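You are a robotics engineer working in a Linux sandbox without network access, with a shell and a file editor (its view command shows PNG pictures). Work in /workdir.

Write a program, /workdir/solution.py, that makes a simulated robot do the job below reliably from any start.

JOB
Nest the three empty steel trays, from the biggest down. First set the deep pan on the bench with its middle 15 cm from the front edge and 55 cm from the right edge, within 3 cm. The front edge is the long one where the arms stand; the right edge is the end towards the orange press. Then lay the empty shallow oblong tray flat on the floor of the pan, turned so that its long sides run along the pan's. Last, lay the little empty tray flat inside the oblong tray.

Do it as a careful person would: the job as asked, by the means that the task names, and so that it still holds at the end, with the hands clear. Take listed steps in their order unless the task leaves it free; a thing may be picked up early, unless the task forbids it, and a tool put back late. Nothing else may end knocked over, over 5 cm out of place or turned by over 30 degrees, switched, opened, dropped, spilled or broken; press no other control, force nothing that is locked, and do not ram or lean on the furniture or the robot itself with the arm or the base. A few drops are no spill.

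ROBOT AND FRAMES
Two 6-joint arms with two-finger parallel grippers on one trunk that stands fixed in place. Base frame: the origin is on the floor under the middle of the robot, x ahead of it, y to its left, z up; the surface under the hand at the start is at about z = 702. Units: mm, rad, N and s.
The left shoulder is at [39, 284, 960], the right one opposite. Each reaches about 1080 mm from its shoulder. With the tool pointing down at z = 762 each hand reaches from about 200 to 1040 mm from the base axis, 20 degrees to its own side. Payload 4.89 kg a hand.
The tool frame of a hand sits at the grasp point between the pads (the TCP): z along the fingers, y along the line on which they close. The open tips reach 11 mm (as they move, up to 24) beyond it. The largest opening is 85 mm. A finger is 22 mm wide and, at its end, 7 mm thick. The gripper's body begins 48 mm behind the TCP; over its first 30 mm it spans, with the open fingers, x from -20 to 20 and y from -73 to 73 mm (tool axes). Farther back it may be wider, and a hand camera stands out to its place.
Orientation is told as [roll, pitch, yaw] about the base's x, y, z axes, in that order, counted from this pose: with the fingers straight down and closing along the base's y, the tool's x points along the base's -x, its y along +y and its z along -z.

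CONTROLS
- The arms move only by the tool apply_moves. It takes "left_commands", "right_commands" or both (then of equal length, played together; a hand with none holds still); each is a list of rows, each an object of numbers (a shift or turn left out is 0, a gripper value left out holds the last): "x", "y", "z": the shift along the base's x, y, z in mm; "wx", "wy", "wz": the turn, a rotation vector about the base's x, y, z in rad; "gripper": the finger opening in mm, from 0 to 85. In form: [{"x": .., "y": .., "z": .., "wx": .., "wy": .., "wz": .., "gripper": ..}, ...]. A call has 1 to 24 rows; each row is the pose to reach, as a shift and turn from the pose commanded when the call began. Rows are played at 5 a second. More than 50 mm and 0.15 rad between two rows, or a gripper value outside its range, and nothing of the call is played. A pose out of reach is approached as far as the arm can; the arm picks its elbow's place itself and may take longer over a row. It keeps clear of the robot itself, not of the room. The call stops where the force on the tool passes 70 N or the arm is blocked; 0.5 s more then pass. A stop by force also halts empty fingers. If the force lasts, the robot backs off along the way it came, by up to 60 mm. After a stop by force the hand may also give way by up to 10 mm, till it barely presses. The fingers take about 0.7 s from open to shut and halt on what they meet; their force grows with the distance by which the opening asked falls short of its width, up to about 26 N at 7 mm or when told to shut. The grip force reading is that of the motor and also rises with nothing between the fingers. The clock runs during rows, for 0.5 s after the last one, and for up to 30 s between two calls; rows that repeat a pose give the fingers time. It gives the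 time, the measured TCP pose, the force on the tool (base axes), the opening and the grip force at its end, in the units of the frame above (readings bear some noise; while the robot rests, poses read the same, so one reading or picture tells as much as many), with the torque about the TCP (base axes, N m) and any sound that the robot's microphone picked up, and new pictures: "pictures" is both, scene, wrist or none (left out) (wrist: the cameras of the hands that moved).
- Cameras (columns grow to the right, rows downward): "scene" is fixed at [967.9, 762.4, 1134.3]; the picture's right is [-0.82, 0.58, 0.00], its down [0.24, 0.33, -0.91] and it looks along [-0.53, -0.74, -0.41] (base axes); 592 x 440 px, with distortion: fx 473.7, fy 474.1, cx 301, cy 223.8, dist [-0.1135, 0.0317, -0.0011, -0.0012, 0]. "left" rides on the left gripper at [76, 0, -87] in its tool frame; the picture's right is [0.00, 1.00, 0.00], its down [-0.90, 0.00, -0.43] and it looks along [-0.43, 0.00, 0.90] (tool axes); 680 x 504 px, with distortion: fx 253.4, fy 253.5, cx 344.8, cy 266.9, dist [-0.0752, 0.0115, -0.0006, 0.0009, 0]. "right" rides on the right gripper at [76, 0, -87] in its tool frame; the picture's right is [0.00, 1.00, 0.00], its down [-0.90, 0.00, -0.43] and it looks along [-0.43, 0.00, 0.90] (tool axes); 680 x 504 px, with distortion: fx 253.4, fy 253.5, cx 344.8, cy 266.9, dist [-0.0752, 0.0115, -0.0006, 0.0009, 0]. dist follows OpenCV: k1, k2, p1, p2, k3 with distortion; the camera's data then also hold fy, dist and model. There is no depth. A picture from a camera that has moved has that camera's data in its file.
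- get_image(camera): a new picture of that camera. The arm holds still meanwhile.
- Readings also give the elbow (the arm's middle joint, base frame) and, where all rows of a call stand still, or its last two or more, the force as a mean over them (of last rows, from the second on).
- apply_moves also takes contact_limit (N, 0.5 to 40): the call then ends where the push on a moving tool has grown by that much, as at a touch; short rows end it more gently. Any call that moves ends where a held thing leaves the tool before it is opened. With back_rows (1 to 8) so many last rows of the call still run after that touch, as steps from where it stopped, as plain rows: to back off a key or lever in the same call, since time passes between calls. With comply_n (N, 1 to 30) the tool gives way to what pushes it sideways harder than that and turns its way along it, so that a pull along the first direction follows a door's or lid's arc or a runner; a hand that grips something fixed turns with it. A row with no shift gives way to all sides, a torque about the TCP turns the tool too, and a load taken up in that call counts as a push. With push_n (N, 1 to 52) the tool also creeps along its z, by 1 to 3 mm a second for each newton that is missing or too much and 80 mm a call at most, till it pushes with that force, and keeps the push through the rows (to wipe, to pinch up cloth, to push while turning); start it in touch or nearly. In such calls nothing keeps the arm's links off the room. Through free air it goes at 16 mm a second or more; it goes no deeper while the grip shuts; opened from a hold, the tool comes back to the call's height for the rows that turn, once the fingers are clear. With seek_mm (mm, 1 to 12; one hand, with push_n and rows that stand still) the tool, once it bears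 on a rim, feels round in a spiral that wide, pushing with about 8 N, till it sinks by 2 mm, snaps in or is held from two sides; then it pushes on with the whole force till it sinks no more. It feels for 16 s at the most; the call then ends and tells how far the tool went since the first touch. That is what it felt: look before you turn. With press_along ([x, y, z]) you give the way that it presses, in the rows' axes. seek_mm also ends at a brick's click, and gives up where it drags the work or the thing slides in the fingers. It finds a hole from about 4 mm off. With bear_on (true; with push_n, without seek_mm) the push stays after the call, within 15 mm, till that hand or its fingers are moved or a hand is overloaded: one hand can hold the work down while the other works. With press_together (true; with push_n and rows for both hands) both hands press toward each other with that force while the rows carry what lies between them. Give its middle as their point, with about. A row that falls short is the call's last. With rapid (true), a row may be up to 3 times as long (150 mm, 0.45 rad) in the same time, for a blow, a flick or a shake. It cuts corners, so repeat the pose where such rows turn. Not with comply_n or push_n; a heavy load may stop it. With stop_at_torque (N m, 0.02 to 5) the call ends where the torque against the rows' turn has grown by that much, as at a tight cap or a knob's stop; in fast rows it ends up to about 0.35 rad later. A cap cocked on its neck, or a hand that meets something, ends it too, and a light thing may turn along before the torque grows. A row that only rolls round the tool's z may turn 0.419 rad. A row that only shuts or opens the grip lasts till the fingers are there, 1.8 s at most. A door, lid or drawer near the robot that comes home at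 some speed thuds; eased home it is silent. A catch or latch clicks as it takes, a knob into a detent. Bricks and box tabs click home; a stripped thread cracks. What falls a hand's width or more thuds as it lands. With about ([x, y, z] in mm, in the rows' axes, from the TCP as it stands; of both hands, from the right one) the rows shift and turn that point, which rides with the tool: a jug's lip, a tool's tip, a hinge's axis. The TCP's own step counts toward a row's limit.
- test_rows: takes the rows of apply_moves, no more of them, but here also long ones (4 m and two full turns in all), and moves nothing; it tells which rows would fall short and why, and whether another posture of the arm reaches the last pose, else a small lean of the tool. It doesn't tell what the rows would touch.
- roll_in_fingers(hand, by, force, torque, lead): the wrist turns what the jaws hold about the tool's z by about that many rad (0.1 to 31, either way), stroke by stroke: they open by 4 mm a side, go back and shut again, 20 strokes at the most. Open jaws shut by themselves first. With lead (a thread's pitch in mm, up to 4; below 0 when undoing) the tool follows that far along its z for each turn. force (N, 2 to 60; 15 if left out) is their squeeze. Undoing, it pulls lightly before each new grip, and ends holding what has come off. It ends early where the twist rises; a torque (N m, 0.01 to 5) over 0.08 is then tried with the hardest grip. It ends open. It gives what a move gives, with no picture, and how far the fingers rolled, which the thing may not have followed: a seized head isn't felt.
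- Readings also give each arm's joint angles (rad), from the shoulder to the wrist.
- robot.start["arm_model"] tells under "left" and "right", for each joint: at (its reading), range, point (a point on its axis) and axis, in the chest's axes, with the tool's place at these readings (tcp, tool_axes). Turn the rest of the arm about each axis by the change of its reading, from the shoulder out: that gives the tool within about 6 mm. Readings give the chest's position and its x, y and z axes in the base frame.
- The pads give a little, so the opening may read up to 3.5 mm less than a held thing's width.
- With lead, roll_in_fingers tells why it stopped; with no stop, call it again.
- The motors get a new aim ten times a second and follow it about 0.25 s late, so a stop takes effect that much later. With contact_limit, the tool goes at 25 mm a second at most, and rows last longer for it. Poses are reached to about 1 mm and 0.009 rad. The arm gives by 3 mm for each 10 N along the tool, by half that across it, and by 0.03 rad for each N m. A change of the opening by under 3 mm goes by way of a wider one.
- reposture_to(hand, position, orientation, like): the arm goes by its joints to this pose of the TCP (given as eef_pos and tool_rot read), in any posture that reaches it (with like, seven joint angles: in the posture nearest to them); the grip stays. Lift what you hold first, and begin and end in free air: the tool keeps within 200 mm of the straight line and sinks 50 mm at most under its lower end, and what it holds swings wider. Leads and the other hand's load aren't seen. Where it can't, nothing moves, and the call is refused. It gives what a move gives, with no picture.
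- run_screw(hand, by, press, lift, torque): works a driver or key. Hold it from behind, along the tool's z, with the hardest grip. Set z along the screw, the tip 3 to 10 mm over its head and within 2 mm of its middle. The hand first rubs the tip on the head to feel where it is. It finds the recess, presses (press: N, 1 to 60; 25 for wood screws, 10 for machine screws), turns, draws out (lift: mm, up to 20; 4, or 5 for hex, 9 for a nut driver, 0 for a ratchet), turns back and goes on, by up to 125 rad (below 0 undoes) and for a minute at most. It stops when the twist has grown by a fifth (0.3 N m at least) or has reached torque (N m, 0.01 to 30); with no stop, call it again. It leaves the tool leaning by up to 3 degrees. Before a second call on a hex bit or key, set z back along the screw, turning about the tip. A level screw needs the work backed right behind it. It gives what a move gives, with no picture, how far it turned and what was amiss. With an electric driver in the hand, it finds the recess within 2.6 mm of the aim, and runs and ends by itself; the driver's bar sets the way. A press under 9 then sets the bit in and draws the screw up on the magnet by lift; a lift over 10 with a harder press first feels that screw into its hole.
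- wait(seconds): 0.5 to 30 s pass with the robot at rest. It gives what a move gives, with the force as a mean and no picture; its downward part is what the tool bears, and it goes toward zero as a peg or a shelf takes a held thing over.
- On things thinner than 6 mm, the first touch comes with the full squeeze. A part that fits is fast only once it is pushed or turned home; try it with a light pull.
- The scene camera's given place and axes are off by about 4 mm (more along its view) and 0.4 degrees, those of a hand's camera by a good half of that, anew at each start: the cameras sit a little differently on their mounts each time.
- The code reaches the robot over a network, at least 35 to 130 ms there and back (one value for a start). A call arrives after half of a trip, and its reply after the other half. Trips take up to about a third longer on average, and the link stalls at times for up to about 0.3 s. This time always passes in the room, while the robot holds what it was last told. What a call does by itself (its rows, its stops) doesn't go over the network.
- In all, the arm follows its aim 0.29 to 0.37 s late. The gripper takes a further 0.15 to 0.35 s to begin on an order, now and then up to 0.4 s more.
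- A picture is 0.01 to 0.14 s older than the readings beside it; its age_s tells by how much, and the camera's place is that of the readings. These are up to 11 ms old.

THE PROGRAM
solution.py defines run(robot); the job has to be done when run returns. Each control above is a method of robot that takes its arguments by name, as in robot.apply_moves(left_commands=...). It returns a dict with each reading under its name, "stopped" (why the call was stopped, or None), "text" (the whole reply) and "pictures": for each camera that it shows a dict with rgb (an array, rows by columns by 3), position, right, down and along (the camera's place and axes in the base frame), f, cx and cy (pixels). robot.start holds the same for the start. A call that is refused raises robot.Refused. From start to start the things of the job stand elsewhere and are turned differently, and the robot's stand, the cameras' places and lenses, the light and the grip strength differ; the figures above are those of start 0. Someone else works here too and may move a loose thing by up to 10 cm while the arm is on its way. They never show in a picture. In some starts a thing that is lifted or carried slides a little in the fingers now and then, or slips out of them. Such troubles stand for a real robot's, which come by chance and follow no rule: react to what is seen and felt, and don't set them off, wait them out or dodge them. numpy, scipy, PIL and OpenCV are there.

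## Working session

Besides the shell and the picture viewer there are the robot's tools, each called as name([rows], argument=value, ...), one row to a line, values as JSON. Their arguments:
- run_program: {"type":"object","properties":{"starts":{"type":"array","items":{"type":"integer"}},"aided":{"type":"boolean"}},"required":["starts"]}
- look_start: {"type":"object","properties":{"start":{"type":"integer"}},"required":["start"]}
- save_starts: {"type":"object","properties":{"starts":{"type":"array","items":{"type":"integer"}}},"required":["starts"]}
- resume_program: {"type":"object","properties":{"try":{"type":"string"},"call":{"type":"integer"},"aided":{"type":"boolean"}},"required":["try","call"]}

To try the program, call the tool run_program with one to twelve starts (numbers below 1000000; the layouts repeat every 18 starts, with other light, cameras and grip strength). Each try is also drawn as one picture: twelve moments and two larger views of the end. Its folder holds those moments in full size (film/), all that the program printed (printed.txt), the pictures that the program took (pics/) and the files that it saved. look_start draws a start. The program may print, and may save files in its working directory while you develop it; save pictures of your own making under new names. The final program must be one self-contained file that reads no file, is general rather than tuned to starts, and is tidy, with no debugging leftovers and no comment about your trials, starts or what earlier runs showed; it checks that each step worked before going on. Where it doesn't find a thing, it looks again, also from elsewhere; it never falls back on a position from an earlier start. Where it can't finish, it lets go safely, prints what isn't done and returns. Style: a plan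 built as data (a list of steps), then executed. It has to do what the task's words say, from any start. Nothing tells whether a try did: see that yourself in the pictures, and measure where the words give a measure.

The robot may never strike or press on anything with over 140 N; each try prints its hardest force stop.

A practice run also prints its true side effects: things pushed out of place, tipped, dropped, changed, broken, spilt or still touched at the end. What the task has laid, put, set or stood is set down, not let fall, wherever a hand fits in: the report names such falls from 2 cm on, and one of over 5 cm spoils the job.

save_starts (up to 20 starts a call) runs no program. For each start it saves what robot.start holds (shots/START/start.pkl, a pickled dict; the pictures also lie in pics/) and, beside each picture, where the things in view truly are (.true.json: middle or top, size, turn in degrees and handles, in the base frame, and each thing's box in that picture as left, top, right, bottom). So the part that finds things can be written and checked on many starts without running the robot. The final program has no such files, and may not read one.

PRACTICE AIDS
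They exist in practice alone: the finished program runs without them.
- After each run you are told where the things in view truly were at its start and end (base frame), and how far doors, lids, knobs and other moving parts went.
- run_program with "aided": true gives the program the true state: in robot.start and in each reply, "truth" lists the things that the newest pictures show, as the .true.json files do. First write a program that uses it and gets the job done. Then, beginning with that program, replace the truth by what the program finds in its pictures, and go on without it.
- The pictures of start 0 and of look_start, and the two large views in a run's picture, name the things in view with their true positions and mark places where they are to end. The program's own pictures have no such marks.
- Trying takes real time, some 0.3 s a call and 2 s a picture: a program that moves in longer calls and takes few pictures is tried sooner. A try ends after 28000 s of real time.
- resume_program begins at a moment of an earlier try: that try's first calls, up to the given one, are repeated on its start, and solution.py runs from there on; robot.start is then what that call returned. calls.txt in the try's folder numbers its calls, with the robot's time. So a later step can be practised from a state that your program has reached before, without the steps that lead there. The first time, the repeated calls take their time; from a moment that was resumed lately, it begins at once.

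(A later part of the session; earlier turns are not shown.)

```bash
cd /workdir && cat build.sh && cat src/a_head.py && cat src/b_vision.py
```

```text
#!/bin/bash
cd /workdir; cat src/a_head.py src/b_vision.py src/c_arm.py src/d_job.py > solution.py
[ "$1" != final ] && cat src/z_dev.py $1 >> solution.py
python3 -c "import ast;ast.parse(open('solution.py').read())"
"""Nest three steel trays: the deep pan at its place on the bench, the oblong tray in the pan,
the little tray in the oblong one.

The trays are found in the hand cameras' pictures by fitting their bright rims, and are carried
by pinching the middle of a long wall. Lengths are in mm, angles in rad, places in the base frame.
A tray's pose is [x, y, z, roll, pitch, yaw] of the middle of its rim, with x along its long sides.
"""
import copy
import itertools
from collections import namedtuple

import cv2
import numpy as np
from scipy.spatial.transform import Rotation

# ---------------------------------------------------------------- the things and the plan

BENCH_Z = 702.0
BORDER = 25.0           # width of the dark band round the bench top
FLOOR = 4.0             # thickness of a tray's floor
CORNER = 10.0           # radius of a rim's corners

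# half: half length and half width of the rim's middle line; bite: how deep the fingers take a wall
Tray = namedtuple("Tray", "name half height bite")
PAN = Tray("deep pan", (103.0, 83.0), 50.0, 24.0)
OBLONG = Tray("oblong tray", (90.5, 65.5), 20.0, 14.0)
LITTLE = Tray("little tray", (48.0, 40.5), 14.0, 8.5)
TRAYS = (PAN, OBLONG, LITTLE)

# into: the tray that takes it, or None for the bench; hand: the one that does it where it reaches
Step = namedtuple("Step", "tray into hand words")
PLAN = (
    Step(PAN, None, "left", "set the deep pan at its place on the bench"),
    Step(OBLONG, PAN, "left", "lay the oblong tray flat in the pan"),
    Step(LITTLE, OBLONG, "right", "lay the little tray flat in the oblong tray"),
)
PAN_PLACE = (150.0, 550.0)      # from the bench's front edge and from its right edge
PAN_SLACK = 17.0                # of the 30 mm allowed, the rest is left for errors of sight
ROUNDS = 14                     # most steps begun, repeated ones included

# Where the hands look over the bench from, in turn; each hand rests at its first place.
OUTLOOKS = (
    ("right", (645, -430, 1020)), ("left", (645, 330, 1020)),
    ("left", (620, 50, 980)), ("right", (620, -250, 960)), ("left", (620, 560, 960)),
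    ("right", (560, -520, 960)), ("left", (540, 300, 960)),
    ("left", (780, 150, 1000)), ("right", (760, -420, 1000)), ("left", (760, 500, 1000)),
)
SIDE = {"left": 1, "right": -1}
HOVER_Z = BENCH_Z + 185.0       # height of the TCP for a close look
TIP = 24.0                      # the nearly shut finger tips lie this far beyond the TCP
LOW, HIGH = 33.0, 70.0          # a carried tray's height over the bench: away from the pan, and over it
FINGER_ROOM = 7.0               # a tray is laid this far off centre, away from the fingers

# ---------------------------------------------------------------- geometry

TOOL_DOWN = np.diag([-1.0, 1.0, -1.0])      # the tool's axes at roll = pitch = yaw = 0


def axes(angles):
    """Rotation matrices for [roll, pitch, yaw]."""
    return Rotation.from_euler("xyz", angles).as_matrix()


def half_turn(angle):
    """The angle brought into -90..90 degrees; a tray looks the same after half a turn."""
    return (angle + np.pi / 2) % np.pi - np.pi / 2


def flat_pose(tray, xy, yaw, base=BENCH_Z):
    return np.array([xy[0], xy[1], base + tray.height, 0.0, 0.0, yaw])


def tilt(pose):
    return float(np.arccos(np.clip(axes(pose[3:])[2, 2], -1, 1)))


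def corners(tray, pose):
    """The eight outer corners of a tray."""
    a, b = np.add(tray.half, 2.0)
    box = [(x, y, z) for z in (0, -tray.height) for x, y in ((a, b), (-a, b), (-a, -b), (a, -b))]
    return pose[:3] + np.array(box) @ axes(pose[3:]).T


def outside_by(tray, pose, points):
    """How far points lie outside a tray's rim, seen along its normal; below 0 inside."""
    local = (np.atleast_2d(points) - pose[:3]) @ axes(pose[3:])
    return (np.abs(local[:, :2]) - tray.half).max(axis=1)


def rim_points(tray, count=20):
    """Points on the four straight parts of a rim, side by side, and their outward normals."""
    along = np.linspace(-1, 1, count)
    points, normals = np.zeros((2, 4, count, 3))
    for side, (axis, sign) in enumerate(((0, 1), (0, -1), (1, 1), (1, -1))):
        points[side, :, axis] = sign * tray.half[axis]
        points[side, :, 1 - axis] = along * (tray.half[1 - axis] - CORNER)
        normals[side, :, axis] = sign
    return points.reshape(-1, 3), normals.reshape(-1, 3)


# ---------------------------------------------------------------- seeing

class View:
    """A hand camera's picture, with a mask of the pixels that the gripper leaves free."""

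    def __init__(self, picture, tool_pos, tool_axes, opening):
        self.picture = picture
        self.pos = np.array(picture["position"], float)
        self.axes = np.array([picture[k] for k in ("right", "down", "along")], float)
        grey = cv2.cvtColor(np.ascontiguousarray(picture["rgb"]), cv2.COLOR_RGB2GRAY)
        self.light = np.log(cv2.GaussianBlur(grey.astype(np.float32), (0, 0), 0.7) + 12.0)
        self.free = np.zeros(grey.shape, np.float32)
        self.free[4:-4, 4:-4] = 1.0
        for part in gripper_parts(opening):
            self.hide(tool_pos + part @ tool_axes.T)

    def project(self, points):
        p = self.picture
        q = (points - self.pos) @ self.axes.T
        depth = np.maximum(q[..., 2], 1.0)
        x, y = np.clip(q[..., 0] / depth, -4, 4), np.clip(q[..., 1] / depth, -4, 4)
        k1, k2, p1, p2, k3 = p.get("dist", (0,) * 5)
        r = x * x + y * y
        gain = 1 + r * (k1 + r * (k2 + r * k3))
        u = (x * gain + 2 * p1 * x * y + p2 * (r + 2 * x * x)) * p["f"] + p["cx"]
        v = (y * gain + 2 * p2 * x * y + p1 * (r + 2 * y * y)) * p.get("fy", p["f"]) + p["cy"]
        return np.stack([u, v], -1).astype(np.float32)

    def hide(self, points):
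        """Mask what lies behind the convex body with these corners."""
        share = np.linspace(0, 1, 7)[:, None, None, None]
        edges = (points[:, None] * share + points[None] * (1 - share)).reshape(-1, 3)
        hull = cv2.convexHull(np.round(self.project(edges)).astype(np.int32))
        cv2.fillConvexPoly(self.free, hull, 0.0)
        cv2.polylines(self.free, [hull], True, 0.0, 7)

    def without(self, tray, pose):
        """This view with the pixels of a tray masked."""
        other = copy.copy(self)
        other.free = self.free.copy()
        other.hide(corners(tray, pose))
        return other

    def sample(self, points):
        """Log brightness at a grid of points, and whether each is in free view."""
        pixels = self.project(points)
        return (cv2.remap(self.light, pixels, None, cv2.INTER_LINEAR, borderMode=cv2.BORDER_REPLICATE),
                cv2.remap(self.free, pixels, None, cv2.INTER_NEAREST))


def gripper_parts(opening):
    """Convex bodies in the tool frame that cover the fingers and their links."""
    inner = opening / 2
    tip = 24.0 - 13.0 * (opening / 85.0) ** 2

    def body(sign, *slabs):
        return np.array([(x * half, sign * y, z) for half, ys, z in slabs for x in (-1, 1) for y in ys])

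    for sign in (-1, 1):
        yield body(sign, (11, (inner, inner + 8), tip), (11, (inner, inner + 14), tip - 38))
        yield body(sign, (14, (inner - 1, inner + 30), tip - 42), (20, (4 + 0.1 * opening, 60 + 0.1 * opening), -75))
    yield body(1, (16, (-30, 30), -48), (32, (-42, 42), -75))


def contrast(step):
    """A step in log brightness, squashed so that faint and strong edges count nearly alike."""
    return np.maximum(step / (np.abs(step) + 0.07), -0.3)


def rim_response(on, inside, outside, inner_wall_seen):
    """How much a spot looks like a rim: brighter than the wall under it and than what lies beyond."""
    share = 0.35 + 0.3 * inner_wall_seen
    return share * contrast(on - inside) + (1 - share) * contrast(on - outside)


def rim_sides(views, tray, poses):
    """For each pose and side: how much it looks like a tray's side, and the share of it in view."""
    points, normals = rim_points(tray)
    turn = axes(poses[:, 3:]).transpose(0, 2, 1)
    points, normals = poses[:, None, :3] + points @ turn, normals @ turn
    depth = (tray.height - FLOOR) * turn[:, None, 2]
    total = seen = 0.0
    for view in views:
        ray = points - view.pos
        outward = (ray * normals).sum(axis=2)
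        reach = np.maximum(2.6, 2.0 * np.linalg.norm(ray, axis=2) / view.picture["f"])
        step = normals * reach[..., None]
        on, free = view.sample(points)
        response = rim_response(on, view.sample(points - step)[0], view.sample(points + step)[0], outward > 0)
        wall = view.sample(points - 2.0 * normals - 0.55 * depth)[0]
        floor, floor_free = view.sample(points - 3.0 * normals - step - depth)
        response += 0.7 * (outward > 0) * floor_free * contrast(floor - wall)
        total = total + (response * free).reshape(len(poses), 4, -1).mean(axis=2)
        seen = seen + free.reshape(len(poses), 4, -1).mean(axis=2)
    return total / np.maximum(seen, 1e-6), seen / len(views)


def rim_score(views, tray, poses):
    """Mean response of each pose; parts out of view count as a weak response."""
    response, seen = rim_sides(views, tray, poses)
    return (response * seen + 0.3 * (1 - seen)).mean(axis=1)


def refine(views, tray, pose, spread, rounds=12, count=250):
    """The best (score, pose) nearby, by cross-entropy search; spread is the doubt in each part of pose."""
    rng = np.random.default_rng(0)
    spread = np.array(spread, float)
    loose = spread > 0
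    mean, cov = np.zeros(loose.sum()), np.eye(loose.sum())
    best = mean
    for _ in range(rounds):
        trials = np.vstack([best, mean, rng.multivariate_normal(mean, cov, count)])
        poses = np.tile(pose, (len(trials), 1))
        poses[:, loose] += trials * spread[loose]
        scores = rim_score(views, tray, poses)
        order = np.argsort(0.002 * (trials ** 2).sum(axis=1) - scores)
        elite = trials[order[:count // 12]]
        best = elite[0]
        cov = 0.7 * (elite - elite.mean(axis=0)).T @ (elite - elite.mean(axis=0)) / len(elite) + 0.3 * cov
        mean = elite.mean(axis=0)
    return float(scores[order[0]]), poses[order[0]]


def sweep(view, tray, centre, radius):
    """The likeliest poses of a level rim at the height of centre and within radius of it."""
    cell = 2.0
    n = int((radius + np.hypot(*tray.half)) / cell) + 3
    ticks = np.arange(-n, n + 1, dtype=np.float32) * cell
    light, free = view.sample(centre + ticks[:, None, None] * [1, 0, 0] + ticks[None, :, None] * [0, 1, 0])
    near = np.hypot(ticks[:, None], ticks[None]) <= radius
    found = []
    for yaw in np.radians(np.arange(-90, 90, 3)):
        frame = axes([0, 0, yaw])
        warp = cv2.getRotationMatrix2D((n, n), -np.degrees(yaw), 1.0)
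        turned = [cv2.warpAffine(m, warp, light.shape, borderMode=cv2.BORDER_REPLICATE) for m in (light, free)]
        camera = (view.pos - centre) @ frame
        sides = []
        for axis in (0, 1):
            on, seen = (m.T.copy() for m in turned) if axis else turned
            length = int(2 * (tray.half[1 - axis] - CORNER) / cell) | 1
            for sign in (1, -1):
                inner_wall_seen = (sign * (ticks - camera[axis]) > 0).astype(np.float32)[:, None]
                response = rim_response(on, np.roll(on, 2 * sign, 0), np.roll(on, -2 * sign, 0), inner_wall_seen)
                line = cv2.blur(response * seen + 0.12 * (1 - seen), (length, 1))
                line = np.roll(cv2.dilate(line, np.ones((3, 1))), -sign * round(tray.half[axis] / cell), 0)
                sides.append(line.T if axis else line)
        score = (sum(sides) + np.minimum.reduce(sides)) * near
        for _ in range(3):
            i, j = np.unravel_index(score.argmax(), score.shape)
            place = centre + frame[:, 0] * ticks[i] + frame[:, 1] * ticks[j]
            found.append((float(score[i, j]), np.r_[place, 0, 0, yaw]))
            score[max(i - 3, 0):i + 4, max(j - 3, 0):j + 4] = 0
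    return distinct(found, 10)


def distinct(scored, keep):
    """The best (score, pose) pairs that differ from each other."""
    kept = []
    for score, pose in sorted(scored, key=lambda item: -item[0]):
        if all(np.linalg.norm(pose[:3] - other[:3]) > 6 or abs(half_turn(pose[5] - other[5])) > 0.15
               or np.abs(pose[3:5] - other[3:5]).max() > 0.15 for _, other in kept):
            kept.append((score, pose))
        if len(kept) == keep:
            break
    return kept


def clutter(views, tray, pose):
    """Share of the middle of a tray's floor that shows strong edges; an empty tray has none."""
    u, v = np.meshgrid(*(np.arange(-0.6 * h, 0.6 * h, 3.0) for h in tray.half))
    floor = pose[:3] + np.dstack([u, v, np.full(u.shape, FLOOR - tray.height)]) @ axes(pose[3:]).T
    edges = seen = 0.0
    for view in views:
        light, free = view.sample(floor)
        edges += ((np.hypot(*np.gradient(light)) > 0.1) * free).sum()
        seen += free.sum()
    return edges / max(seen, 1.0)


def fit_flat(view, tray, xy, radius, base=BENCH_Z):
    """Poses of the tray lying flat on the level base within radius of xy, as (score, pose), best first."""
    guesses = sweep(view, tray, np.r_[xy, base + tray.height], radius)
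    return distinct([refine([view], tray, guess, [2, 2, 1.5, 0, 0, 0.02], 8, 120) for _, guess in guesses
                     if clutter([view], tray, guess) < 0.5], 3)


def weakest_side(views, tray, pose):
    """The lowest response among the sides that are well in view; 0 if under three are."""
    response, seen = (values[0] for values in rim_sides(views, tray, pose[None]))
    return float(response[seen > 0.3].min()) if (seen > 0.3).sum() >= 3 else 0.0


def straight_edges(view, xy, radius):
    """The longest straight edges round xy, each as the two rays from the camera to its ends."""
    level = BENCH_Z + PAN.height
    ticks = np.arange(-radius, radius, 0.8)
    light, free = view.sample(np.dstack([*np.meshgrid(ticks + xy[0], ticks + xy[1]),
                                         np.full((len(ticks),) * 2, level)]))
    picture = np.clip((light - np.median(light)) * 130 + 150, 0, 255).astype(np.uint8)
    lines = cv2.createLineSegmentDetector().detect(picture)[0]
    if lines is None:
        return np.zeros((0, 2, 3))
    ends = lines.reshape(-1, 2, 2).astype(float)
    run = ends[:, 1] - ends[:, 0]
    length = np.linalg.norm(run, axis=1)
    middle = np.clip(ends.mean(axis=1).astype(int), 0, len(ticks) - 1)
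    ends += (run[:, ::-1] * [1, -1] / length[:, None] * 1.8)[:, None]       # on to the bright side
    length *= free[middle[:, 1], middle[:, 0]]
    ends = ends[np.argsort(-length)[:min(110, (length > 22).sum())]]
    return np.dstack([ends * 0.8 - radius + xy, np.full((len(ends), 2), level)]) - view.pos


def rims_from_edges(view, tray, rays):
    """Every likely pose that lays three sides of a rim on three of the edges."""
    def unit(v):
        return v / np.maximum(np.linalg.norm(v, axis=-1, keepdims=True), 1e-9)

    def dot(a, b):
        return (a * b).sum(axis=-1, keepdims=True)

    planes, run = unit(np.cross(rays[:, 0], rays[:, 1])), unit(rays[:, 1] - rays[:, 0])
    alike = np.abs(run @ run.T)
    i, j, k = np.nonzero(np.triu(alike > 0.85, 1)[:, :, None] & (alike < 0.6)[:, None, :])
    along = unit(np.cross(planes[i], planes[j]))
    up = unit(np.cross(along, np.cross(along, planes[k])))
    up *= np.sign(up[:, 2:])
    across = np.cross(up, along)
    ends = [rays[n] / np.maximum(-dot(rays[n], up[:, None]), 1e-6) for n in (i, j, k)]   # at unit depth
    s = [dot(e, along[:, None])[..., 0] for e in ends]
    t = [dot(e, across[:, None])[..., 0] for e in ends]
    poses = []
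    for (length, width), frame in ((tray.half, (along, across)), (tray.half[::-1], (across, -along))):
        depth = 2 * width / np.maximum(np.abs(t[0] - t[1]).mean(axis=1, keepdims=True), 1e-6)
        mid_t = depth * (t[0] + t[1]).mean(axis=1, keepdims=True) / 2
        end_s = depth * s[2].mean(axis=1, keepdims=True)
        sides_s = depth * np.hstack(s[:2])
        mid_s = end_s + length * np.sign(sides_s.mean(axis=1, keepdims=True) - end_s)
        centre = view.pos + mid_s * along + mid_t * across - depth * up
        lowest = (centre[:, 2] - tray.height * up[:, 2]
                  - length * np.abs(along[:, 2]) - width * np.abs(across[:, 2]))
        likely = ((np.abs(sides_s - mid_s).max(axis=1) < length + 8)
                  & (np.abs(depth * t[2] - mid_t).max(axis=1) < width + 8)
                  & (up[:, 2] > 0.25) & (lowest > BENCH_Z - 20) & (lowest < BENCH_Z + PAN.height + 20))
        if likely.any():
            angles = Rotation.from_matrix(np.dstack([*frame, up])[likely]).as_euler("xyz")
            poses.append(np.hstack([centre[likely], angles]))
    return np.vstack(poses) if poses else np.zeros((0, 6))


def fit_askew(views, tray, xy, radius):
    """The best (score, pose) of a tray that lies any way round xy, from views of several places."""
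    guesses = []
    for view in views:
        poses = rims_from_edges(view, tray, straight_edges(view, xy, radius))
        scores = np.concatenate([np.zeros(0)] + [rim_score([view], tray, poses[n:n + 4000])
                                                 for n in range(0, len(poses), 4000)])
        guesses += distinct([(scores[n], poses[n]) for n in np.argsort(-scores)[:200]], 8)
    fits = [refine(views, tray, pose, [3, 3, 5, 0.05, 0.05, 0.02], 14, 200) for _, pose in guesses]
    return max(fits, key=lambda fit: fit[0], default=(0.0, None))


def bench_edge(view, origin, heading, swing, inward, along):
    """The straight outer edge of the bench's dark border, as (score, point, inward heading).

    It is sought within the range inward from origin, over the stretch along, with its inward
    normal within swing of heading.
    """
    offsets, stretch = np.arange(*inward, 1.0), np.arange(*along, 4.0)
    band = int(BORDER)
    best = (0.0, origin, heading)
    for angle in heading + np.arange(-swing, swing + 1e-6, 0.005):
        normal, line = axes([0, 0, angle]).T[:2]
        light, free = view.sample(origin + offsets[:, None, None] * normal + stretch[None, :, None] * line)
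        rise = np.roll(light, -3, 0) - np.roll(light, 3, 0)
        both = contrast(-rise) + np.roll(contrast(rise), -band, 0)
        score = (both * free).sum(axis=1) / np.maximum(free.sum(axis=1), len(stretch) / 2) / 2
        i = 3 + score[3:-band - 3].argmax()
        if score[i] > best[0]:
            best = (float(score[i]), origin + offsets[i] * normal, angle)
    return best


def bench_corner(view):
    """The bench's front right corner and its heading, or None where an edge isn't seen."""
    below = np.r_[view.pos[:2], BENCH_Z]
    score, point, heading = bench_edge(view, below, 0.0, 0.2, (-300, 100), (-160, 400))
    if score < 0.5:
        return None
    score, end, _ = bench_edge(view, point, heading + np.pi / 2, 0.0, (-600, 150), (-260, -30))
    return (end, heading) if score >= 0.45 else None
```

```bash
cd /workdir && cat src/c_arm.py && cat src/z_dev.py
```

```text
# ---------------------------------------------------------------- moving

class Setback(Exception):
    """A part of a step did not work; the step is taken up again after a new look."""


class Arm:
    """One arm with its gripper and camera."""

    def __init__(self, robot, name):
        self.robot, self.name = robot, name
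        self.read(robot.start)

    def read(self, reply):
        self.pos = np.array(reply[self.name + "_eef_pos"], float)
        self.axes = axes(reply[self.name + "_tool_rot"]) @ TOOL_DOWN
        self.opening = reply[self.name + "_grip_width"]

    @property
    def yaw(self):
        return float(np.arctan2(-self.axes[1, 0], -self.axes[0, 0]))

    @property
    def holds(self):
        """Whether the fingers, told to shut, stand as wide as a tray's wall."""
        return 1.2 < self.opening < 9.0

    def row(self, pos, turn):
        swing = Rotation.from_matrix(turn @ self.axes.T).as_rotvec()
        return dict(zip(("x", "y", "z", "wx", "wy", "wz"), np.r_[pos - self.pos, swing].tolist()))

    def play(self, rows, **options):
        reply = self.robot.apply_moves(**{self.name + "_commands": rows}, **options)
        self.read(reply)
        return reply["stopped"]

    def move(self, point, turn=None, about=(0.0, 0.0, 0.0), step=40.0, opening=None, touch=None):
        """Bring the point about of the tool straight to point and the tool to the axes turn.

        With touch (N) the move ends at a contact; the result tells whether it met none.
        """
        first_axes = self.axes
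        start = self.pos + first_axes @ about
        swing = np.zeros(3) if turn is None else Rotation.from_matrix(turn @ first_axes.T).as_rotvec()
        angle = np.linalg.norm(swing)
        length = np.linalg.norm(point - start) + angle * np.linalg.norm(about)
        count = max(1, int(np.ceil(max(length / step, angle / 0.13))))
        for first in range(0, count, 24):
            rows = []
            for share in np.arange(first + 1, min(first + 24, count) + 1) / count:
                now = Rotation.from_rotvec(swing * share).as_matrix() @ first_axes
                rows.append(self.row(start + (point - start) * share - now @ about, now))
                if opening is not None:
                    rows[-1]["gripper"] = opening
            stopped = self.play(rows, **({"contact_limit": touch} if touch else {}))
            if stopped and touch:
                return False
            if stopped:
                raise Setback(f"the {self.name} arm {stopped}")
            if np.linalg.norm(self.pos + self.axes @ about - start - (point - start) * share) > 9:
                raise Setback(f"the {self.name} arm fell short of its aim")
        return True

    def shift(self, by, **options):
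        return self.move(self.pos + by, **options)

    def settle(self, pos, turn):
        """Take up what a move has left of the way to this pose."""
        for _ in range(2):
            if np.linalg.norm(self.pos - pos) > 1.2:
                self.move(pos, turn)

    def set_opening(self, opening):
        self.play([{"gripper": opening}])

    def reaches(self, pos, turn):
        reply = self.robot.test_rows(**{self.name + "_commands": [self.row(pos, turn)]})
        return "short" not in reply["text"]

    def go_over(self, pos):
        """Go to a place high over the bench with the hand empty, open and pointing down."""
        if self.pos[2] < HOVER_Z - 60:
            self.move(np.r_[self.pos[:2], HOVER_Z - 40])
        if np.linalg.norm(self.pos - pos) > 4 or self.opening < 80 or not np.allclose(self.axes, TOOL_DOWN, atol=0.03):
            self.move(np.array(pos, float), TOOL_DOWN, opening=85)

    def look(self):
        picture = self.robot.get_image(camera=self.name)["pictures"][self.name]
        return View(picture, self.pos, self.axes, self.opening)


# ---------------------------------------------------------------- choosing a grip

Grip = namedtuple("Grip", "axis sign flip offset opening")      # which wall, which way round, where along it


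def grip_pose(tray, pose, grip):
    """The TCP's place and the tool's axes for a grip on a tray."""
    frame = axes(pose[3:])
    outward, along, up = grip.sign * frame[:, grip.axis], frame[:, 1 - grip.axis], frame[:, 2]
    pos = pose[:3] + outward * tray.half[grip.axis] + along * grip.offset + up * (TIP - tray.bite)
    closing = grip.flip * outward
    return pos, np.column_stack([np.cross(closing, -up), closing, -up])


def gripper_points(opening):
    """Points all over the fingers, the gripper's body and the camera, in the tool frame."""
    inner = opening / 2
    boxes = [((-11, 11), (inner + 1, inner + 11), (TIP - 38, TIP), 4),
             ((-14, 14), (inner + 1, inner + 30), (TIP - 52, TIP - 40), 6),
             ((-20, 20), (0, 60), (-78, -34), 10), ((40, 100), (0, 22), (-110, -70), 12)]
    half = np.vstack([np.stack(np.meshgrid(*(np.linspace(a, b, int((b - a) / gap) + 2) for a, b in spans)),
                               -1).reshape(-1, 3) for *spans, gap in boxes])
    return np.vstack([half, half * [1, -1, 1]])


def room_round(points, others):
    """The least distance from the points to the bench and the walls of the other trays."""
    room = points[:, 2].min() - BENCH_Z + 6
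    for tray, pose in others.items():
        beside = np.abs(outside_by(tray, pose, points)) - 2
        above = (points - pose[:3]) @ axes(pose[3:])[:, 2]
        room = min(room, np.maximum(beside, above).min())
    return room


def rank_grips(tray, pose, hand, others, clear_x, failed):
    """The grips on a tray that leave the gripper room, the handiest first.

    Loose parts may lie beyond clear_x; failed lists places where a grip has not worked.
    """
    ranked = []
    walls = (0, 1) if tray is LITTLE else (1,)
    for axis, sign, flip, share, opening in itertools.product(walls, (1, -1), (1, -1), (0, -0.4, 0.4), (24, 13)):
        grip = Grip(axis, sign, flip, share * tray.half[1 - axis], opening)
        pos, turn = grip_pose(tray, pose, grip)
        yaw = abs(np.arctan2(-turn[1, 0], -turn[0, 0]))
        points = pos + gripper_points(opening) @ turn.T
        room = min(room_round(points - back * turn[:, 2], others) for back in (0, 15, 35))
        if room > -2 and yaw < 2.4:
            cost = (3.0 * max(8 - room, 0) + 5 * yaw + 6 * (flip != SIDE[hand]) + 25 * abs(share)
                    + 8 * (axis == 0) + 5 * (opening < 24) + 12 * (pos[0] > clear_x)
                    + 0.2 * (pose[2] - pos[2]) + sum(15 for p in failed if np.linalg.norm(p - pos) < 15))
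            ranked.append((cost, grip))
    return [grip for _, grip in sorted(ranked)]




# ================= DEV =================
import pickle, time, traceback, builtins, sys as _sys
_log=open('log.txt','w')
def L(*a): builtins.print(*a,file=_log,flush=True)
def print(*a): L('##',*a); builtins.print(*[str(x)[:90] for x in a])
np.set_printoptions(precision=1,suppress=True,linewidth=200)
def fp(p): return None if p is None else f"[{p[0]:.1f} {p[1]:.1f} {p[2]:.1f} r{np.degrees(p[3]):.1f} p{np.degrees(p[4]):.1f} y{np.degrees(half_turn(p[5])):.1f}]"
class Proxy:
    def __init__(s,r): s.r=r; s.start=r.start; s.Refused=r.Refused; s.last=dict(r.start); s.n=0; s.truth={}; s.hook=None; s.calls=0
    def __getattr__(s,name):
        def call(**kw):
            rep=getattr(s.r,name)(**kw); s.calls+=1
            who=[]; f=_sys._getframe(1)
            while f and len(who)<4:
                if f.f_code.co_name not in('play','move','shift','look','call','w','<genexpr>','<listcomp>','run','_run','perform'): who.append(f.f_code.co_name)
                f=f.f_back
            if name=='test_rows': L('   test',rep['text'][:200].replace('\n',' ')); return rep
            s.last={**s.last,**rep}
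            if name=='apply_moves':
                h='left' if 'left_commands' in kw else 'right'
                L(f"  {s.calls} t{rep['time_s']}",'<'.join(who[:2]),h[0],rep[h+'_eef_pos'],rep[h+'_tool_rot'],'Fz',rep[h+'_contact_force'][2],'w',rep[h+'_grip_width'],(rep['stopped'] or '')[:75],*[l for l in rep['text'].split('\n') if not l.startswith(('left','right','chest','time','stopped'))])
            if rep.get('pictures'):
                s.n+=1; pickle.dump(dict(s.last),open(f"r{s.n:03d}_{'-'.join(who[:3])}.pkl",'wb')); L(f'  pic {s.n}')
            for t in rep.get('truth',[]) or []:
                if 'centre' in t and t['name'] in('wash pan','bolt tray','seal tray'):
                    k=(t['centre'],t['yaw'],t['tilt'])
                    if s.truth.get(t['name'])!=k: L('      TRUE',t['name'],t['centre'],'y',round(np.degrees(half_turn(np.radians(t['yaw'])))),'tilt',t['tilt'],t['foot_top_z'])
                    s.truth[t['name']]=k
            return rep
        return call
def _wrap(name,show):
    f=globals()[name]
    def w(*a,**k):
        t=time.time(); r=f(*a,**k); m=show(r,*a)
        if m and _sys._getframe(1).f_code.co_name not in('fit_flat','fit_askew'): L('    >',name,_sys._getframe(1).f_code.co_name,m,f'{time.time()-t:.1f}s')
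        return r
    globals()[name]=w
_wrap('fit_flat',lambda r,v,t,*a: f"{t.name} "+' '.join(f'{s:.2f}{fp(p)}' for s,p in r[:2]))
_wrap('fit_askew',lambda r,v,t,*a: f"{t.name} {r[0]:.2f}{fp(r[1])}")
_wrap('refine',lambda r,v,t,*a: f"{t.name} {r[0]:.2f}{fp(r[1])}")
_wrap('weakest_side',lambda r,v,t,*a: f"{t.name} {r:.2f}")
_wrap('bench_corner',lambda r,*a: f"{r}")
_wrap('rank_grips',lambda r,*a: f"{len(r)} {r[:1]}")
_run=run
def run(robot):
    try: _run(Proxy(robot))
    except Exception: L(traceback.format_exc()); raise
```

```bash
cd /workdir && cat src/d_job.py
```

```text
# ---------------------------------------------------------------- the job

class Job:
    """What is known of the bench and the trays, and the ways to find, lift and lay a tray."""

    def __init__(self, robot):
        self.arms = {name: Arm(robot, name) for name in SIDE}
        self.poses = {}         # where each tray was last seen
        self.failed = []        # places where a grip has not worked
        self.corner = self.heading = None
        self.carried = None     # (arm, tray) while the fingers are shut on a tray
        self.in_hand = None     # that tray's middle and axes in the tool frame
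        self.regrips = 0

    # ---- the bench

    def find_bench(self):
        for name, place in OUTLOOKS:
            if name == "right":
                found = bench_corner(self.look_from(name, place))
                if found:
                    self.corner, self.heading = found
                    return
        raise Setback("the bench's front and right edges were not found")

    def on_bench(self, from_front, from_right):
        return (self.corner + axes([0, 0, self.heading]) @ [from_front, from_right, 0])[:2]

    def from_edges(self, xy):
        return (xy - self.corner[:2]) @ axes([0, 0, self.heading])[:2, :2]

    def free_spot(self, tray, near):
        """A place near this one, on the bench's clear front strip, away from the trays and the pan's place."""
        taken = [(other, pose[:2]) for other, pose in self.poses.items() if other is not tray]
        if tray is not PAN:
            taken.append((PAN, self.on_bench(*PAN_PLACE)))
        spots = [self.on_bench(PAN_PLACE[0], y) for y in range(160, 1250, 20)]
        spots = [spot for spot in spots if all(
            np.linalg.norm(spot - xy) > np.hypot(*tray.half) + np.hypot(*other.half) + 10 for other, xy in taken)]
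        return min(spots, key=lambda spot: np.linalg.norm(spot - near), default=near)

    # ---- finding the trays

    def rest(self, name):
        self.arms[name].go_over(next(place for hand, place in OUTLOOKS if hand == name))

    def look_from(self, name, place):
        self.rest("left" if name == "right" else "right")
        self.arms[name].go_over(place)
        return self.arms[name].look()

    def hand_for(self, tray, xy):
        hand = next(step.hand for step in PLAN if step.tray is tray)
        if xy[1] < -205:
            return "right"
        return "left" if xy[1] > 110 else hand

    def look_at(self, hand, xy):
        return self.look_from(hand, (xy[0] + 35, xy[1], HOVER_Z))

    def locate(self, tray, xy):
        """Look closely for a tray on or over the bench round xy; gives the hand that saw it, and its view."""
        hand = self.hand_for(tray, xy)
        for _ in range(3):
            view = self.look_at(hand, xy)
            fits = fit_flat(view, tray, xy, 130)
            if not fits or fits[0][0] < 0.55:
                break
            pose = fits[0][1]
            if np.linalg.norm(pose[:2] - xy) > 25:
                xy, hand = pose[:2], self.hand_for(tray, pose[:2])
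            elif self.stands_alone(tray, pose) and weakest_side([view], tray, pose) > 0.3:
                self.poses[tray] = pose
                return hand, view
            else:
                break
        views = [view] + [self.look_from(hand, (xy[0] + dx, xy[1] + dy, HOVER_Z + 10))
                          for dx, dy in ((70, 75), (10, -75))]
        score, pose = fit_askew(views, tray, xy, 210)
        if score < 0.65 or weakest_side(views, tray, pose) < 0.25:
            return None
        if tilt(pose) < 0.08 and abs(pose[2] - tray.height - BENCH_Z) < 6:
            pose = refine(views, tray, flat_pose(tray, pose, pose[5]), [2, 2, 1.5, 0, 0, 0.02])[1]
        self.poses[tray] = pose
        return hand, view

    def stands_alone(self, tray, pose):
        """Whether a tray at this pose would be clear of the pan, so that it can lie flat on the bench."""
        if tray is PAN or PAN not in self.poses:
            return True
        return outside_by(PAN, self.poses[PAN], pose[:3] + rim_points(tray)[0] @ axes(pose[3:]).T).min() > 0

    def find(self, tray):
        """Find a tray where it was last seen, else all over the bench; gives the hand and its view."""
        tried = []
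        for xy in itertools.chain([self.poses[tray][:2]] if tray in self.poses else [], self.sightings(tray)):
            if all(np.linalg.norm(xy - before) > 40 for before in tried):
                tried.append(xy)
                found = self.locate(tray, xy)
                if found:
                    return found
        raise Setback(f"the {tray.name} was not found")

    def sightings(self, tray):
        """Places on the bench where the tray seems to be, from one outlook after another."""
        own = next(step.hand for step in PLAN if step.tray is tray)
        for name, place in sorted(OUTLOOKS[:2], key=lambda outlook: outlook[0] != own) + list(OUTLOOKS[2:]):
            view = self.look_from(name, place)
            for score, pose in fit_flat(view, tray, view.pos[:2] + [100, 0], view.pos[2] - BENCH_Z)[:2]:
                from_front, from_right = self.from_edges(pose[:2])
                if score > 0.45 and 0 < from_front < 400 and from_right > 0:
                    yield pose[:2]

    def note_others(self):
        """Note roughly where the smaller trays lie, so that nothing is set down on them."""
        for name, place in OUTLOOKS[:2]:
            view = self.look_from(name, place)
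            for step in PLAN:
                if step.hand == name:
                    fits = fit_flat(view, step.tray, view.pos[:2] + [100, 0], view.pos[2] - BENCH_Z)
                    fits = [pose for score, pose in fits if score > 0.45 and 0 < self.from_edges(pose[:2])[0] < 400]
                    if fits:
                        self.poses[step.tray] = fits[0]

    # ---- checking

    def first_open_step(self):
        """Look at the pan and what lies in it; gives the first step of the plan that does not hold."""
        _, view = self.find(PAN)
        base, open_steps = BENCH_Z, []
        for step in PLAN:
            if step.into is None:
                pose = self.poses[step.tray]
                done = tilt(pose) < 0.08 and np.linalg.norm(pose[:2] - self.on_bench(*PAN_PLACE)) < PAN_SLACK
            else:
                done = self.lies_in(view, step, base)
            if not done:
                open_steps.append(step)
                if step.into is not None:
                    break
            base += FLOOR
        return open_steps[0] if open_steps else None

    def lies_in(self, view, step, base):
        """Whether the step's tray is seen lying flat within the walls of the one that takes it."""
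        outer = self.poses[step.into]
        for score, pose in fit_flat(view, step.tray, outer[:2], 55, base)[:1]:
            rim = pose[:3] + rim_points(step.tray)[0] @ axes(pose[3:]).T
            if (score > 0.7 and weakest_side([view], step.tray, pose) > 0.35
                    and outside_by(step.into, outer, rim).max() < -1.0):
                self.poses[step.tray] = pose
                return True
        return False

    # ---- lifting

    def pick_up(self, tray, hand):
        """Pinch a wall of the tray, which has just been seen, and check that the fingers hold it."""
        arm, pose = self.arms[hand], self.poses[tray]
        flat = tilt(pose) < 1e-6
        if flat:
            pose = flat_pose(tray, pose, pose[5])
        others = {other: place for other, place in self.poses.items() if other is not tray}
        grips = rank_grips(tray, pose, hand, others, self.on_bench(255, 700)[0], self.failed)
        grip = next((grip for grip in grips[:10] if arm.reaches(*grip_pose(tray, pose, grip))), None)
        if grip is None:
            raise Setback(f"there is no room to grip the {tray.name}")

        pos, turn = grip_pose(tray, pose, grip)
        back = -turn[:, 2] * (tray.bite + 18)
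        if not self.stands_alone(tray, flat_pose(tray, pos, 0)) or not flat:
            arm.move(pos - turn[:, 2] * (HOVER_Z - 30 - pos[2]), turn, opening=grip.opening)
        arm.move(pos + back, turn, opening=grip.opening)
        pose = self.confirm(arm.look(), tray, pose, flat)
        pos, turn = grip_pose(tray, pose, grip)
        arm.settle(pos + back, turn)

        self.failed.append(pos)
        if not arm.move(pos, turn, step=8, touch=5) and (pos - arm.pos) @ turn[:, 2] > 0.45 * tray.bite:
            arm.shift(back)
            raise Setback(f"the fingers met something on their way to the {tray.name}")
        if (pos - arm.pos) @ turn[:, 2] > 1.2:
            arm.move(pos, turn, step=3, touch=3)
        arm.set_opening(0)
        if not arm.holds:
            arm.set_opening(grip.opening)
            arm.shift(back)
            raise Setback(f"the fingers shut beside the {tray.name}")
        self.failed.pop()
        self.carried = arm, tray
        self.in_hand = turn.T @ (pose[:3] - pos), turn.T @ axes(pose[3:])

    def confirm(self, view, tray, pose, flat):
        """The tray's pose as seen from just over it, if it is still where it was."""
        if flat:
            score, near = refine([view], tray, pose, [4, 4, 1.5, 0, 0, 0.03])
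            near = flat_pose(tray, near, near[5])
            rivals = fit_flat(view, tray, pose[:2], 125)
        else:
            score, near = refine([view], tray, pose, [3, 3, 2, 0.02, 0.02, 0.02])
            rivals = []
        if rivals and rivals[0][0] > score + 0.05 and np.linalg.norm(rivals[0][1][:2] - near[:2]) > 6:
            self.poses[tray] = rivals[0][1]
            raise Setback(f"the {tray.name} has been moved")
        if score < 0.5:
            raise Setback(f"the {tray.name} is not where it was")
        return near

    # ---- carrying and laying

    def held_pose(self):
        arm, _ = self.carried
        middle, frame = self.in_hand
        return np.r_[arm.pos + arm.axes @ middle, Rotation.from_matrix(arm.axes @ frame).as_euler("xyz")]

    def held_height(self):
        """How high the carried tray's lowest corner is over the bench."""
        return corners(self.carried[1], self.held_pose())[:, 2].min() - BENCH_Z

    def check_hold(self):
        arm, tray = self.carried
        self.poses[tray] = flat_pose(tray, self.held_pose(), self.held_pose()[5])
        if not arm.holds:
            self.carried = None
            raise Setback(f"the {tray.name} slipped out of the fingers")

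    def look_at_held(self):
        """See how the tray sits in the fingers now; gives the view."""
        arm, tray = self.carried
        view, pose = arm.look(), self.held_pose()
        if tray is not PAN:
            pinch = arm.pos + arm.axes[:, 2] * (TIP - 5)
            hinge = np.cross(pose[:3] - pinch, [0, 0, -1])
            guesses = []
            for sag in (0.0, 0.1, 0.22):
                droop = Rotation.from_rotvec(hinge / np.linalg.norm(hinge) * sag)
                guesses.append(np.r_[pinch + droop.apply(pose[:3] - pinch),
                                     (droop * Rotation.from_euler("xyz", pose[3:])).as_euler("xyz")])
            score, pose = max((refine([view], tray, guess, [3, 3, 3, 0.04, 0.05, 0.015], 14) for guess in guesses),
                              key=lambda fit: fit[0])
            if score < 0.5:
                raise Setback(f"the {tray.name} is not seen in the fingers as it was gripped")
            self.in_hand = arm.axes.T @ (pose[:3] - arm.pos), arm.axes.T @ axes(pose[3:])
        return view.without(tray, pose)

    def bite(self):
        """How deep the fingers still have the carried tray's wall."""
        middle, frame = self.in_hand
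        return float((middle - [0, 0, TIP]) @ frame[:, 2])

    def carry(self, xy=None, height=None, yaw=None, step=30.0):
        """Bring the carried tray's middle to xy and its lowest corner to height, with the tool upright at yaw."""
        arm, _ = self.carried
        middle = self.held_pose()[:3]
        rise = 0.0 if height is None else height - self.held_height()
        try:
            arm.move(np.r_[middle[:2] if xy is None else xy, middle[2] + rise],
                     None if yaw is None else axes([0, 0, yaw]) @ TOOL_DOWN, self.in_hand[0], step)
        finally:
            self.check_hold()

    def square_to(self, heading):
        """The tool's yaw that sets the carried tray's sides along this heading."""
        arm, _ = self.carried
        return half_turn(heading) - half_turn(2 * (self.held_pose()[5] - arm.yaw)) / 2

    def by_the_pan(self):
        _, tray = self.carried
        return tray is not PAN and (outside_by(PAN, self.poses[PAN], self.held_pose()[:3])[0]
                                    < np.hypot(*tray.half) + 20)

    def lift(self):
        """Lift the gripped tray clear, level it and take it over the bench's clear front strip."""
        arm, _ = self.carried
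        if self.by_the_pan() or tilt(self.held_pose()) > 0.1:
            self.carry(height=HIGH, step=12)
            self.carry(yaw=arm.yaw)
        else:
            self.carry(height=LOW, step=12)
            from_front, from_right = self.from_edges(self.held_pose()[:2])
            if from_front > PAN_PLACE[0] + 15:
                self.carry(self.on_bench(PAN_PLACE[0], from_right))

    def set_down(self, base):
        """Lower the carried tray till the level base bears it, let go and draw the fingers out."""
        arm, tray = self.carried
        seated = base + tray.height + TIP - tray.bite
        line, turn = arm.pos[:2], arm.axes
        clear = arm.pos[2] - (self.held_height() + BENCH_Z - base) + 22
        for z, step in ((min(max(clear, seated + 15), arm.pos[2]), 5), (seated - 1, 3), (seated - 1, 2)):
            if arm.pos[2] > z + 2:
                arm.move(np.r_[line, z], turn, step=step, touch=5)
                self.check_hold()
        if arm.pos[2] > seated + tray.bite + 2:
            raise Setback(f"the {tray.name} met something on its way down")
        self.carried = None
        arm.set_opening(9)
        arm.move(np.r_[arm.pos[:2], BENCH_Z + PAN.height + TIP + 15], step=12)

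    def set_on_bench(self, xy):
        self.carry(xy, yaw=self.square_to(self.heading))
        if np.linalg.norm(self.held_pose()[:2] - xy) > 3:
            self.carry(xy)
        self.set_down(BENCH_Z)

    def see_pan(self, view):
        """Check from a carrying hand that the pan still stands at its place."""
        score, pose = refine([view], PAN, flat_pose(PAN, self.poses[PAN], self.poses[PAN][5]), [5, 5, 1.5, 0, 0, 0.02])
        if score < 0.4:
            raise Setback("the deep pan is not where it was")
        self.poses[PAN] = pose

    def lay_inside(self, step):
        """Take the carried tray over the pan, line it up with the tray that takes it and lay it in."""
        arm, tray = self.carried
        pan, outer = self.poses[PAN], self.poses[step.into]
        offset, turned = outer[:2] - pan[:2], outer[5] - pan[5]
        if not self.by_the_pan():
            away = np.sign(self.held_pose()[1] - pan[1]) * (np.hypot(*tray.half) + PAN.half[1] + 20)
            self.carry(pan[:2] + [0, away], yaw=self.square_to(pan[5]))
            self.look_at_held()
            if self.bite() < 0.45 * tray.bite and self.regrips < 2:
                self.regrips += 1
                raise Setback(f"the {tray.name} has slid in the fingers")
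            self.carry(height=HIGH, step=15)
        for tries_left in range(4, -1, -1):
            pan = self.poses[PAN]
            yaw = self.square_to(pan[5] + turned)
            away = np.sign(self.in_hand[0][1]) * axes([0, 0, yaw])[:2, 1]
            aim = pan[:2] + offset + FINGER_ROOM * away
            off = max(np.linalg.norm(self.held_pose()[:2] - aim), 90 * abs(yaw - arm.yaw))
            if tries_left < 4 and off < (2.0 if tries_left else 5.0):
                self.set_down(BENCH_Z + FLOOR * TRAYS.index(tray))
                return
            self.carry(aim, HIGH if self.held_height() < HIGH - 10 else None, yaw)
            self.see_pan(self.look_at_held())
        raise Setback(f"the {tray.name} could not be lined up")

    def put_aside(self):
        """Set the carried tray down on a free part of the bench."""
        _, tray = self.carried
        spot = self.free_spot(tray, self.held_pose()[:2])
        if self.by_the_pan():
            self.carry(height=HIGH, step=12)
        self.set_on_bench(spot)

    # ---- the steps

    def perform(self, step):
        goal = self.on_bench(*PAN_PLACE)
        if step.into is None:
            self.clear_place(goal)
        hand, _ = self.find(step.tray)
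        self.pick_up(step.tray, hand)
        self.lift()
        if step.into is None:
            self.set_on_bench(goal)
        else:
            self.lay_inside(step)

    def clear_place(self, goal):
        """Move aside a smaller tray that lies on the bench where the pan is to stand."""
        place = flat_pose(PAN, goal, self.heading)
        for tray in (OBLONG, LITTLE):
            def in_the_way(margin):
                pose = self.poses.get(tray)
                return (pose is not None and self.stands_alone(tray, pose)
                        and outside_by(PAN, place, corners(tray, pose)).min() < margin)

            if in_the_way(10):
                hand, _ = self.find(tray)
                if in_the_way(10):
                    self.pick_up(tray, hand)
                    self.lift()
                    self.put_aside()

    def recover(self):
        """After a setback: set down what is still held, or else let go of it as low as may be."""
        if self.carried:
            arm, _ = self.carried
            try:
                self.check_hold()
                self.put_aside()
            except Setback:
                if self.carried:
                    self.carried = None
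                    arm.move(np.r_[arm.pos[:2], BENCH_Z + TIP], step=4, touch=6)
                    arm.set_opening(12)


def run(robot):
    job = Job(robot)
    step = PLAN[0]
    for rounds_left in range(ROUNDS, -1, -1):
        try:
            if job.corner is None:
                job.find_bench()
                job.note_others()
            step = job.first_open_step()
            if step is None or not rounds_left:
                break
            print("Step:", step.words)
            job.perform(step)
        except (Setback, robot.Refused) as setback:
            print("Setback:", setback)
            job.recover()
    for name in SIDE:
        try:
            job.rest(name)
        except (Setback, robot.Refused) as setback:
            print("Setback:", setback)
    if step is None:
        print("Done: the three trays are nested at the pan's place.")
    else:
        print("Not done:", "; ".join(later.words for later in PLAN[PLAN.index(step):]))
```

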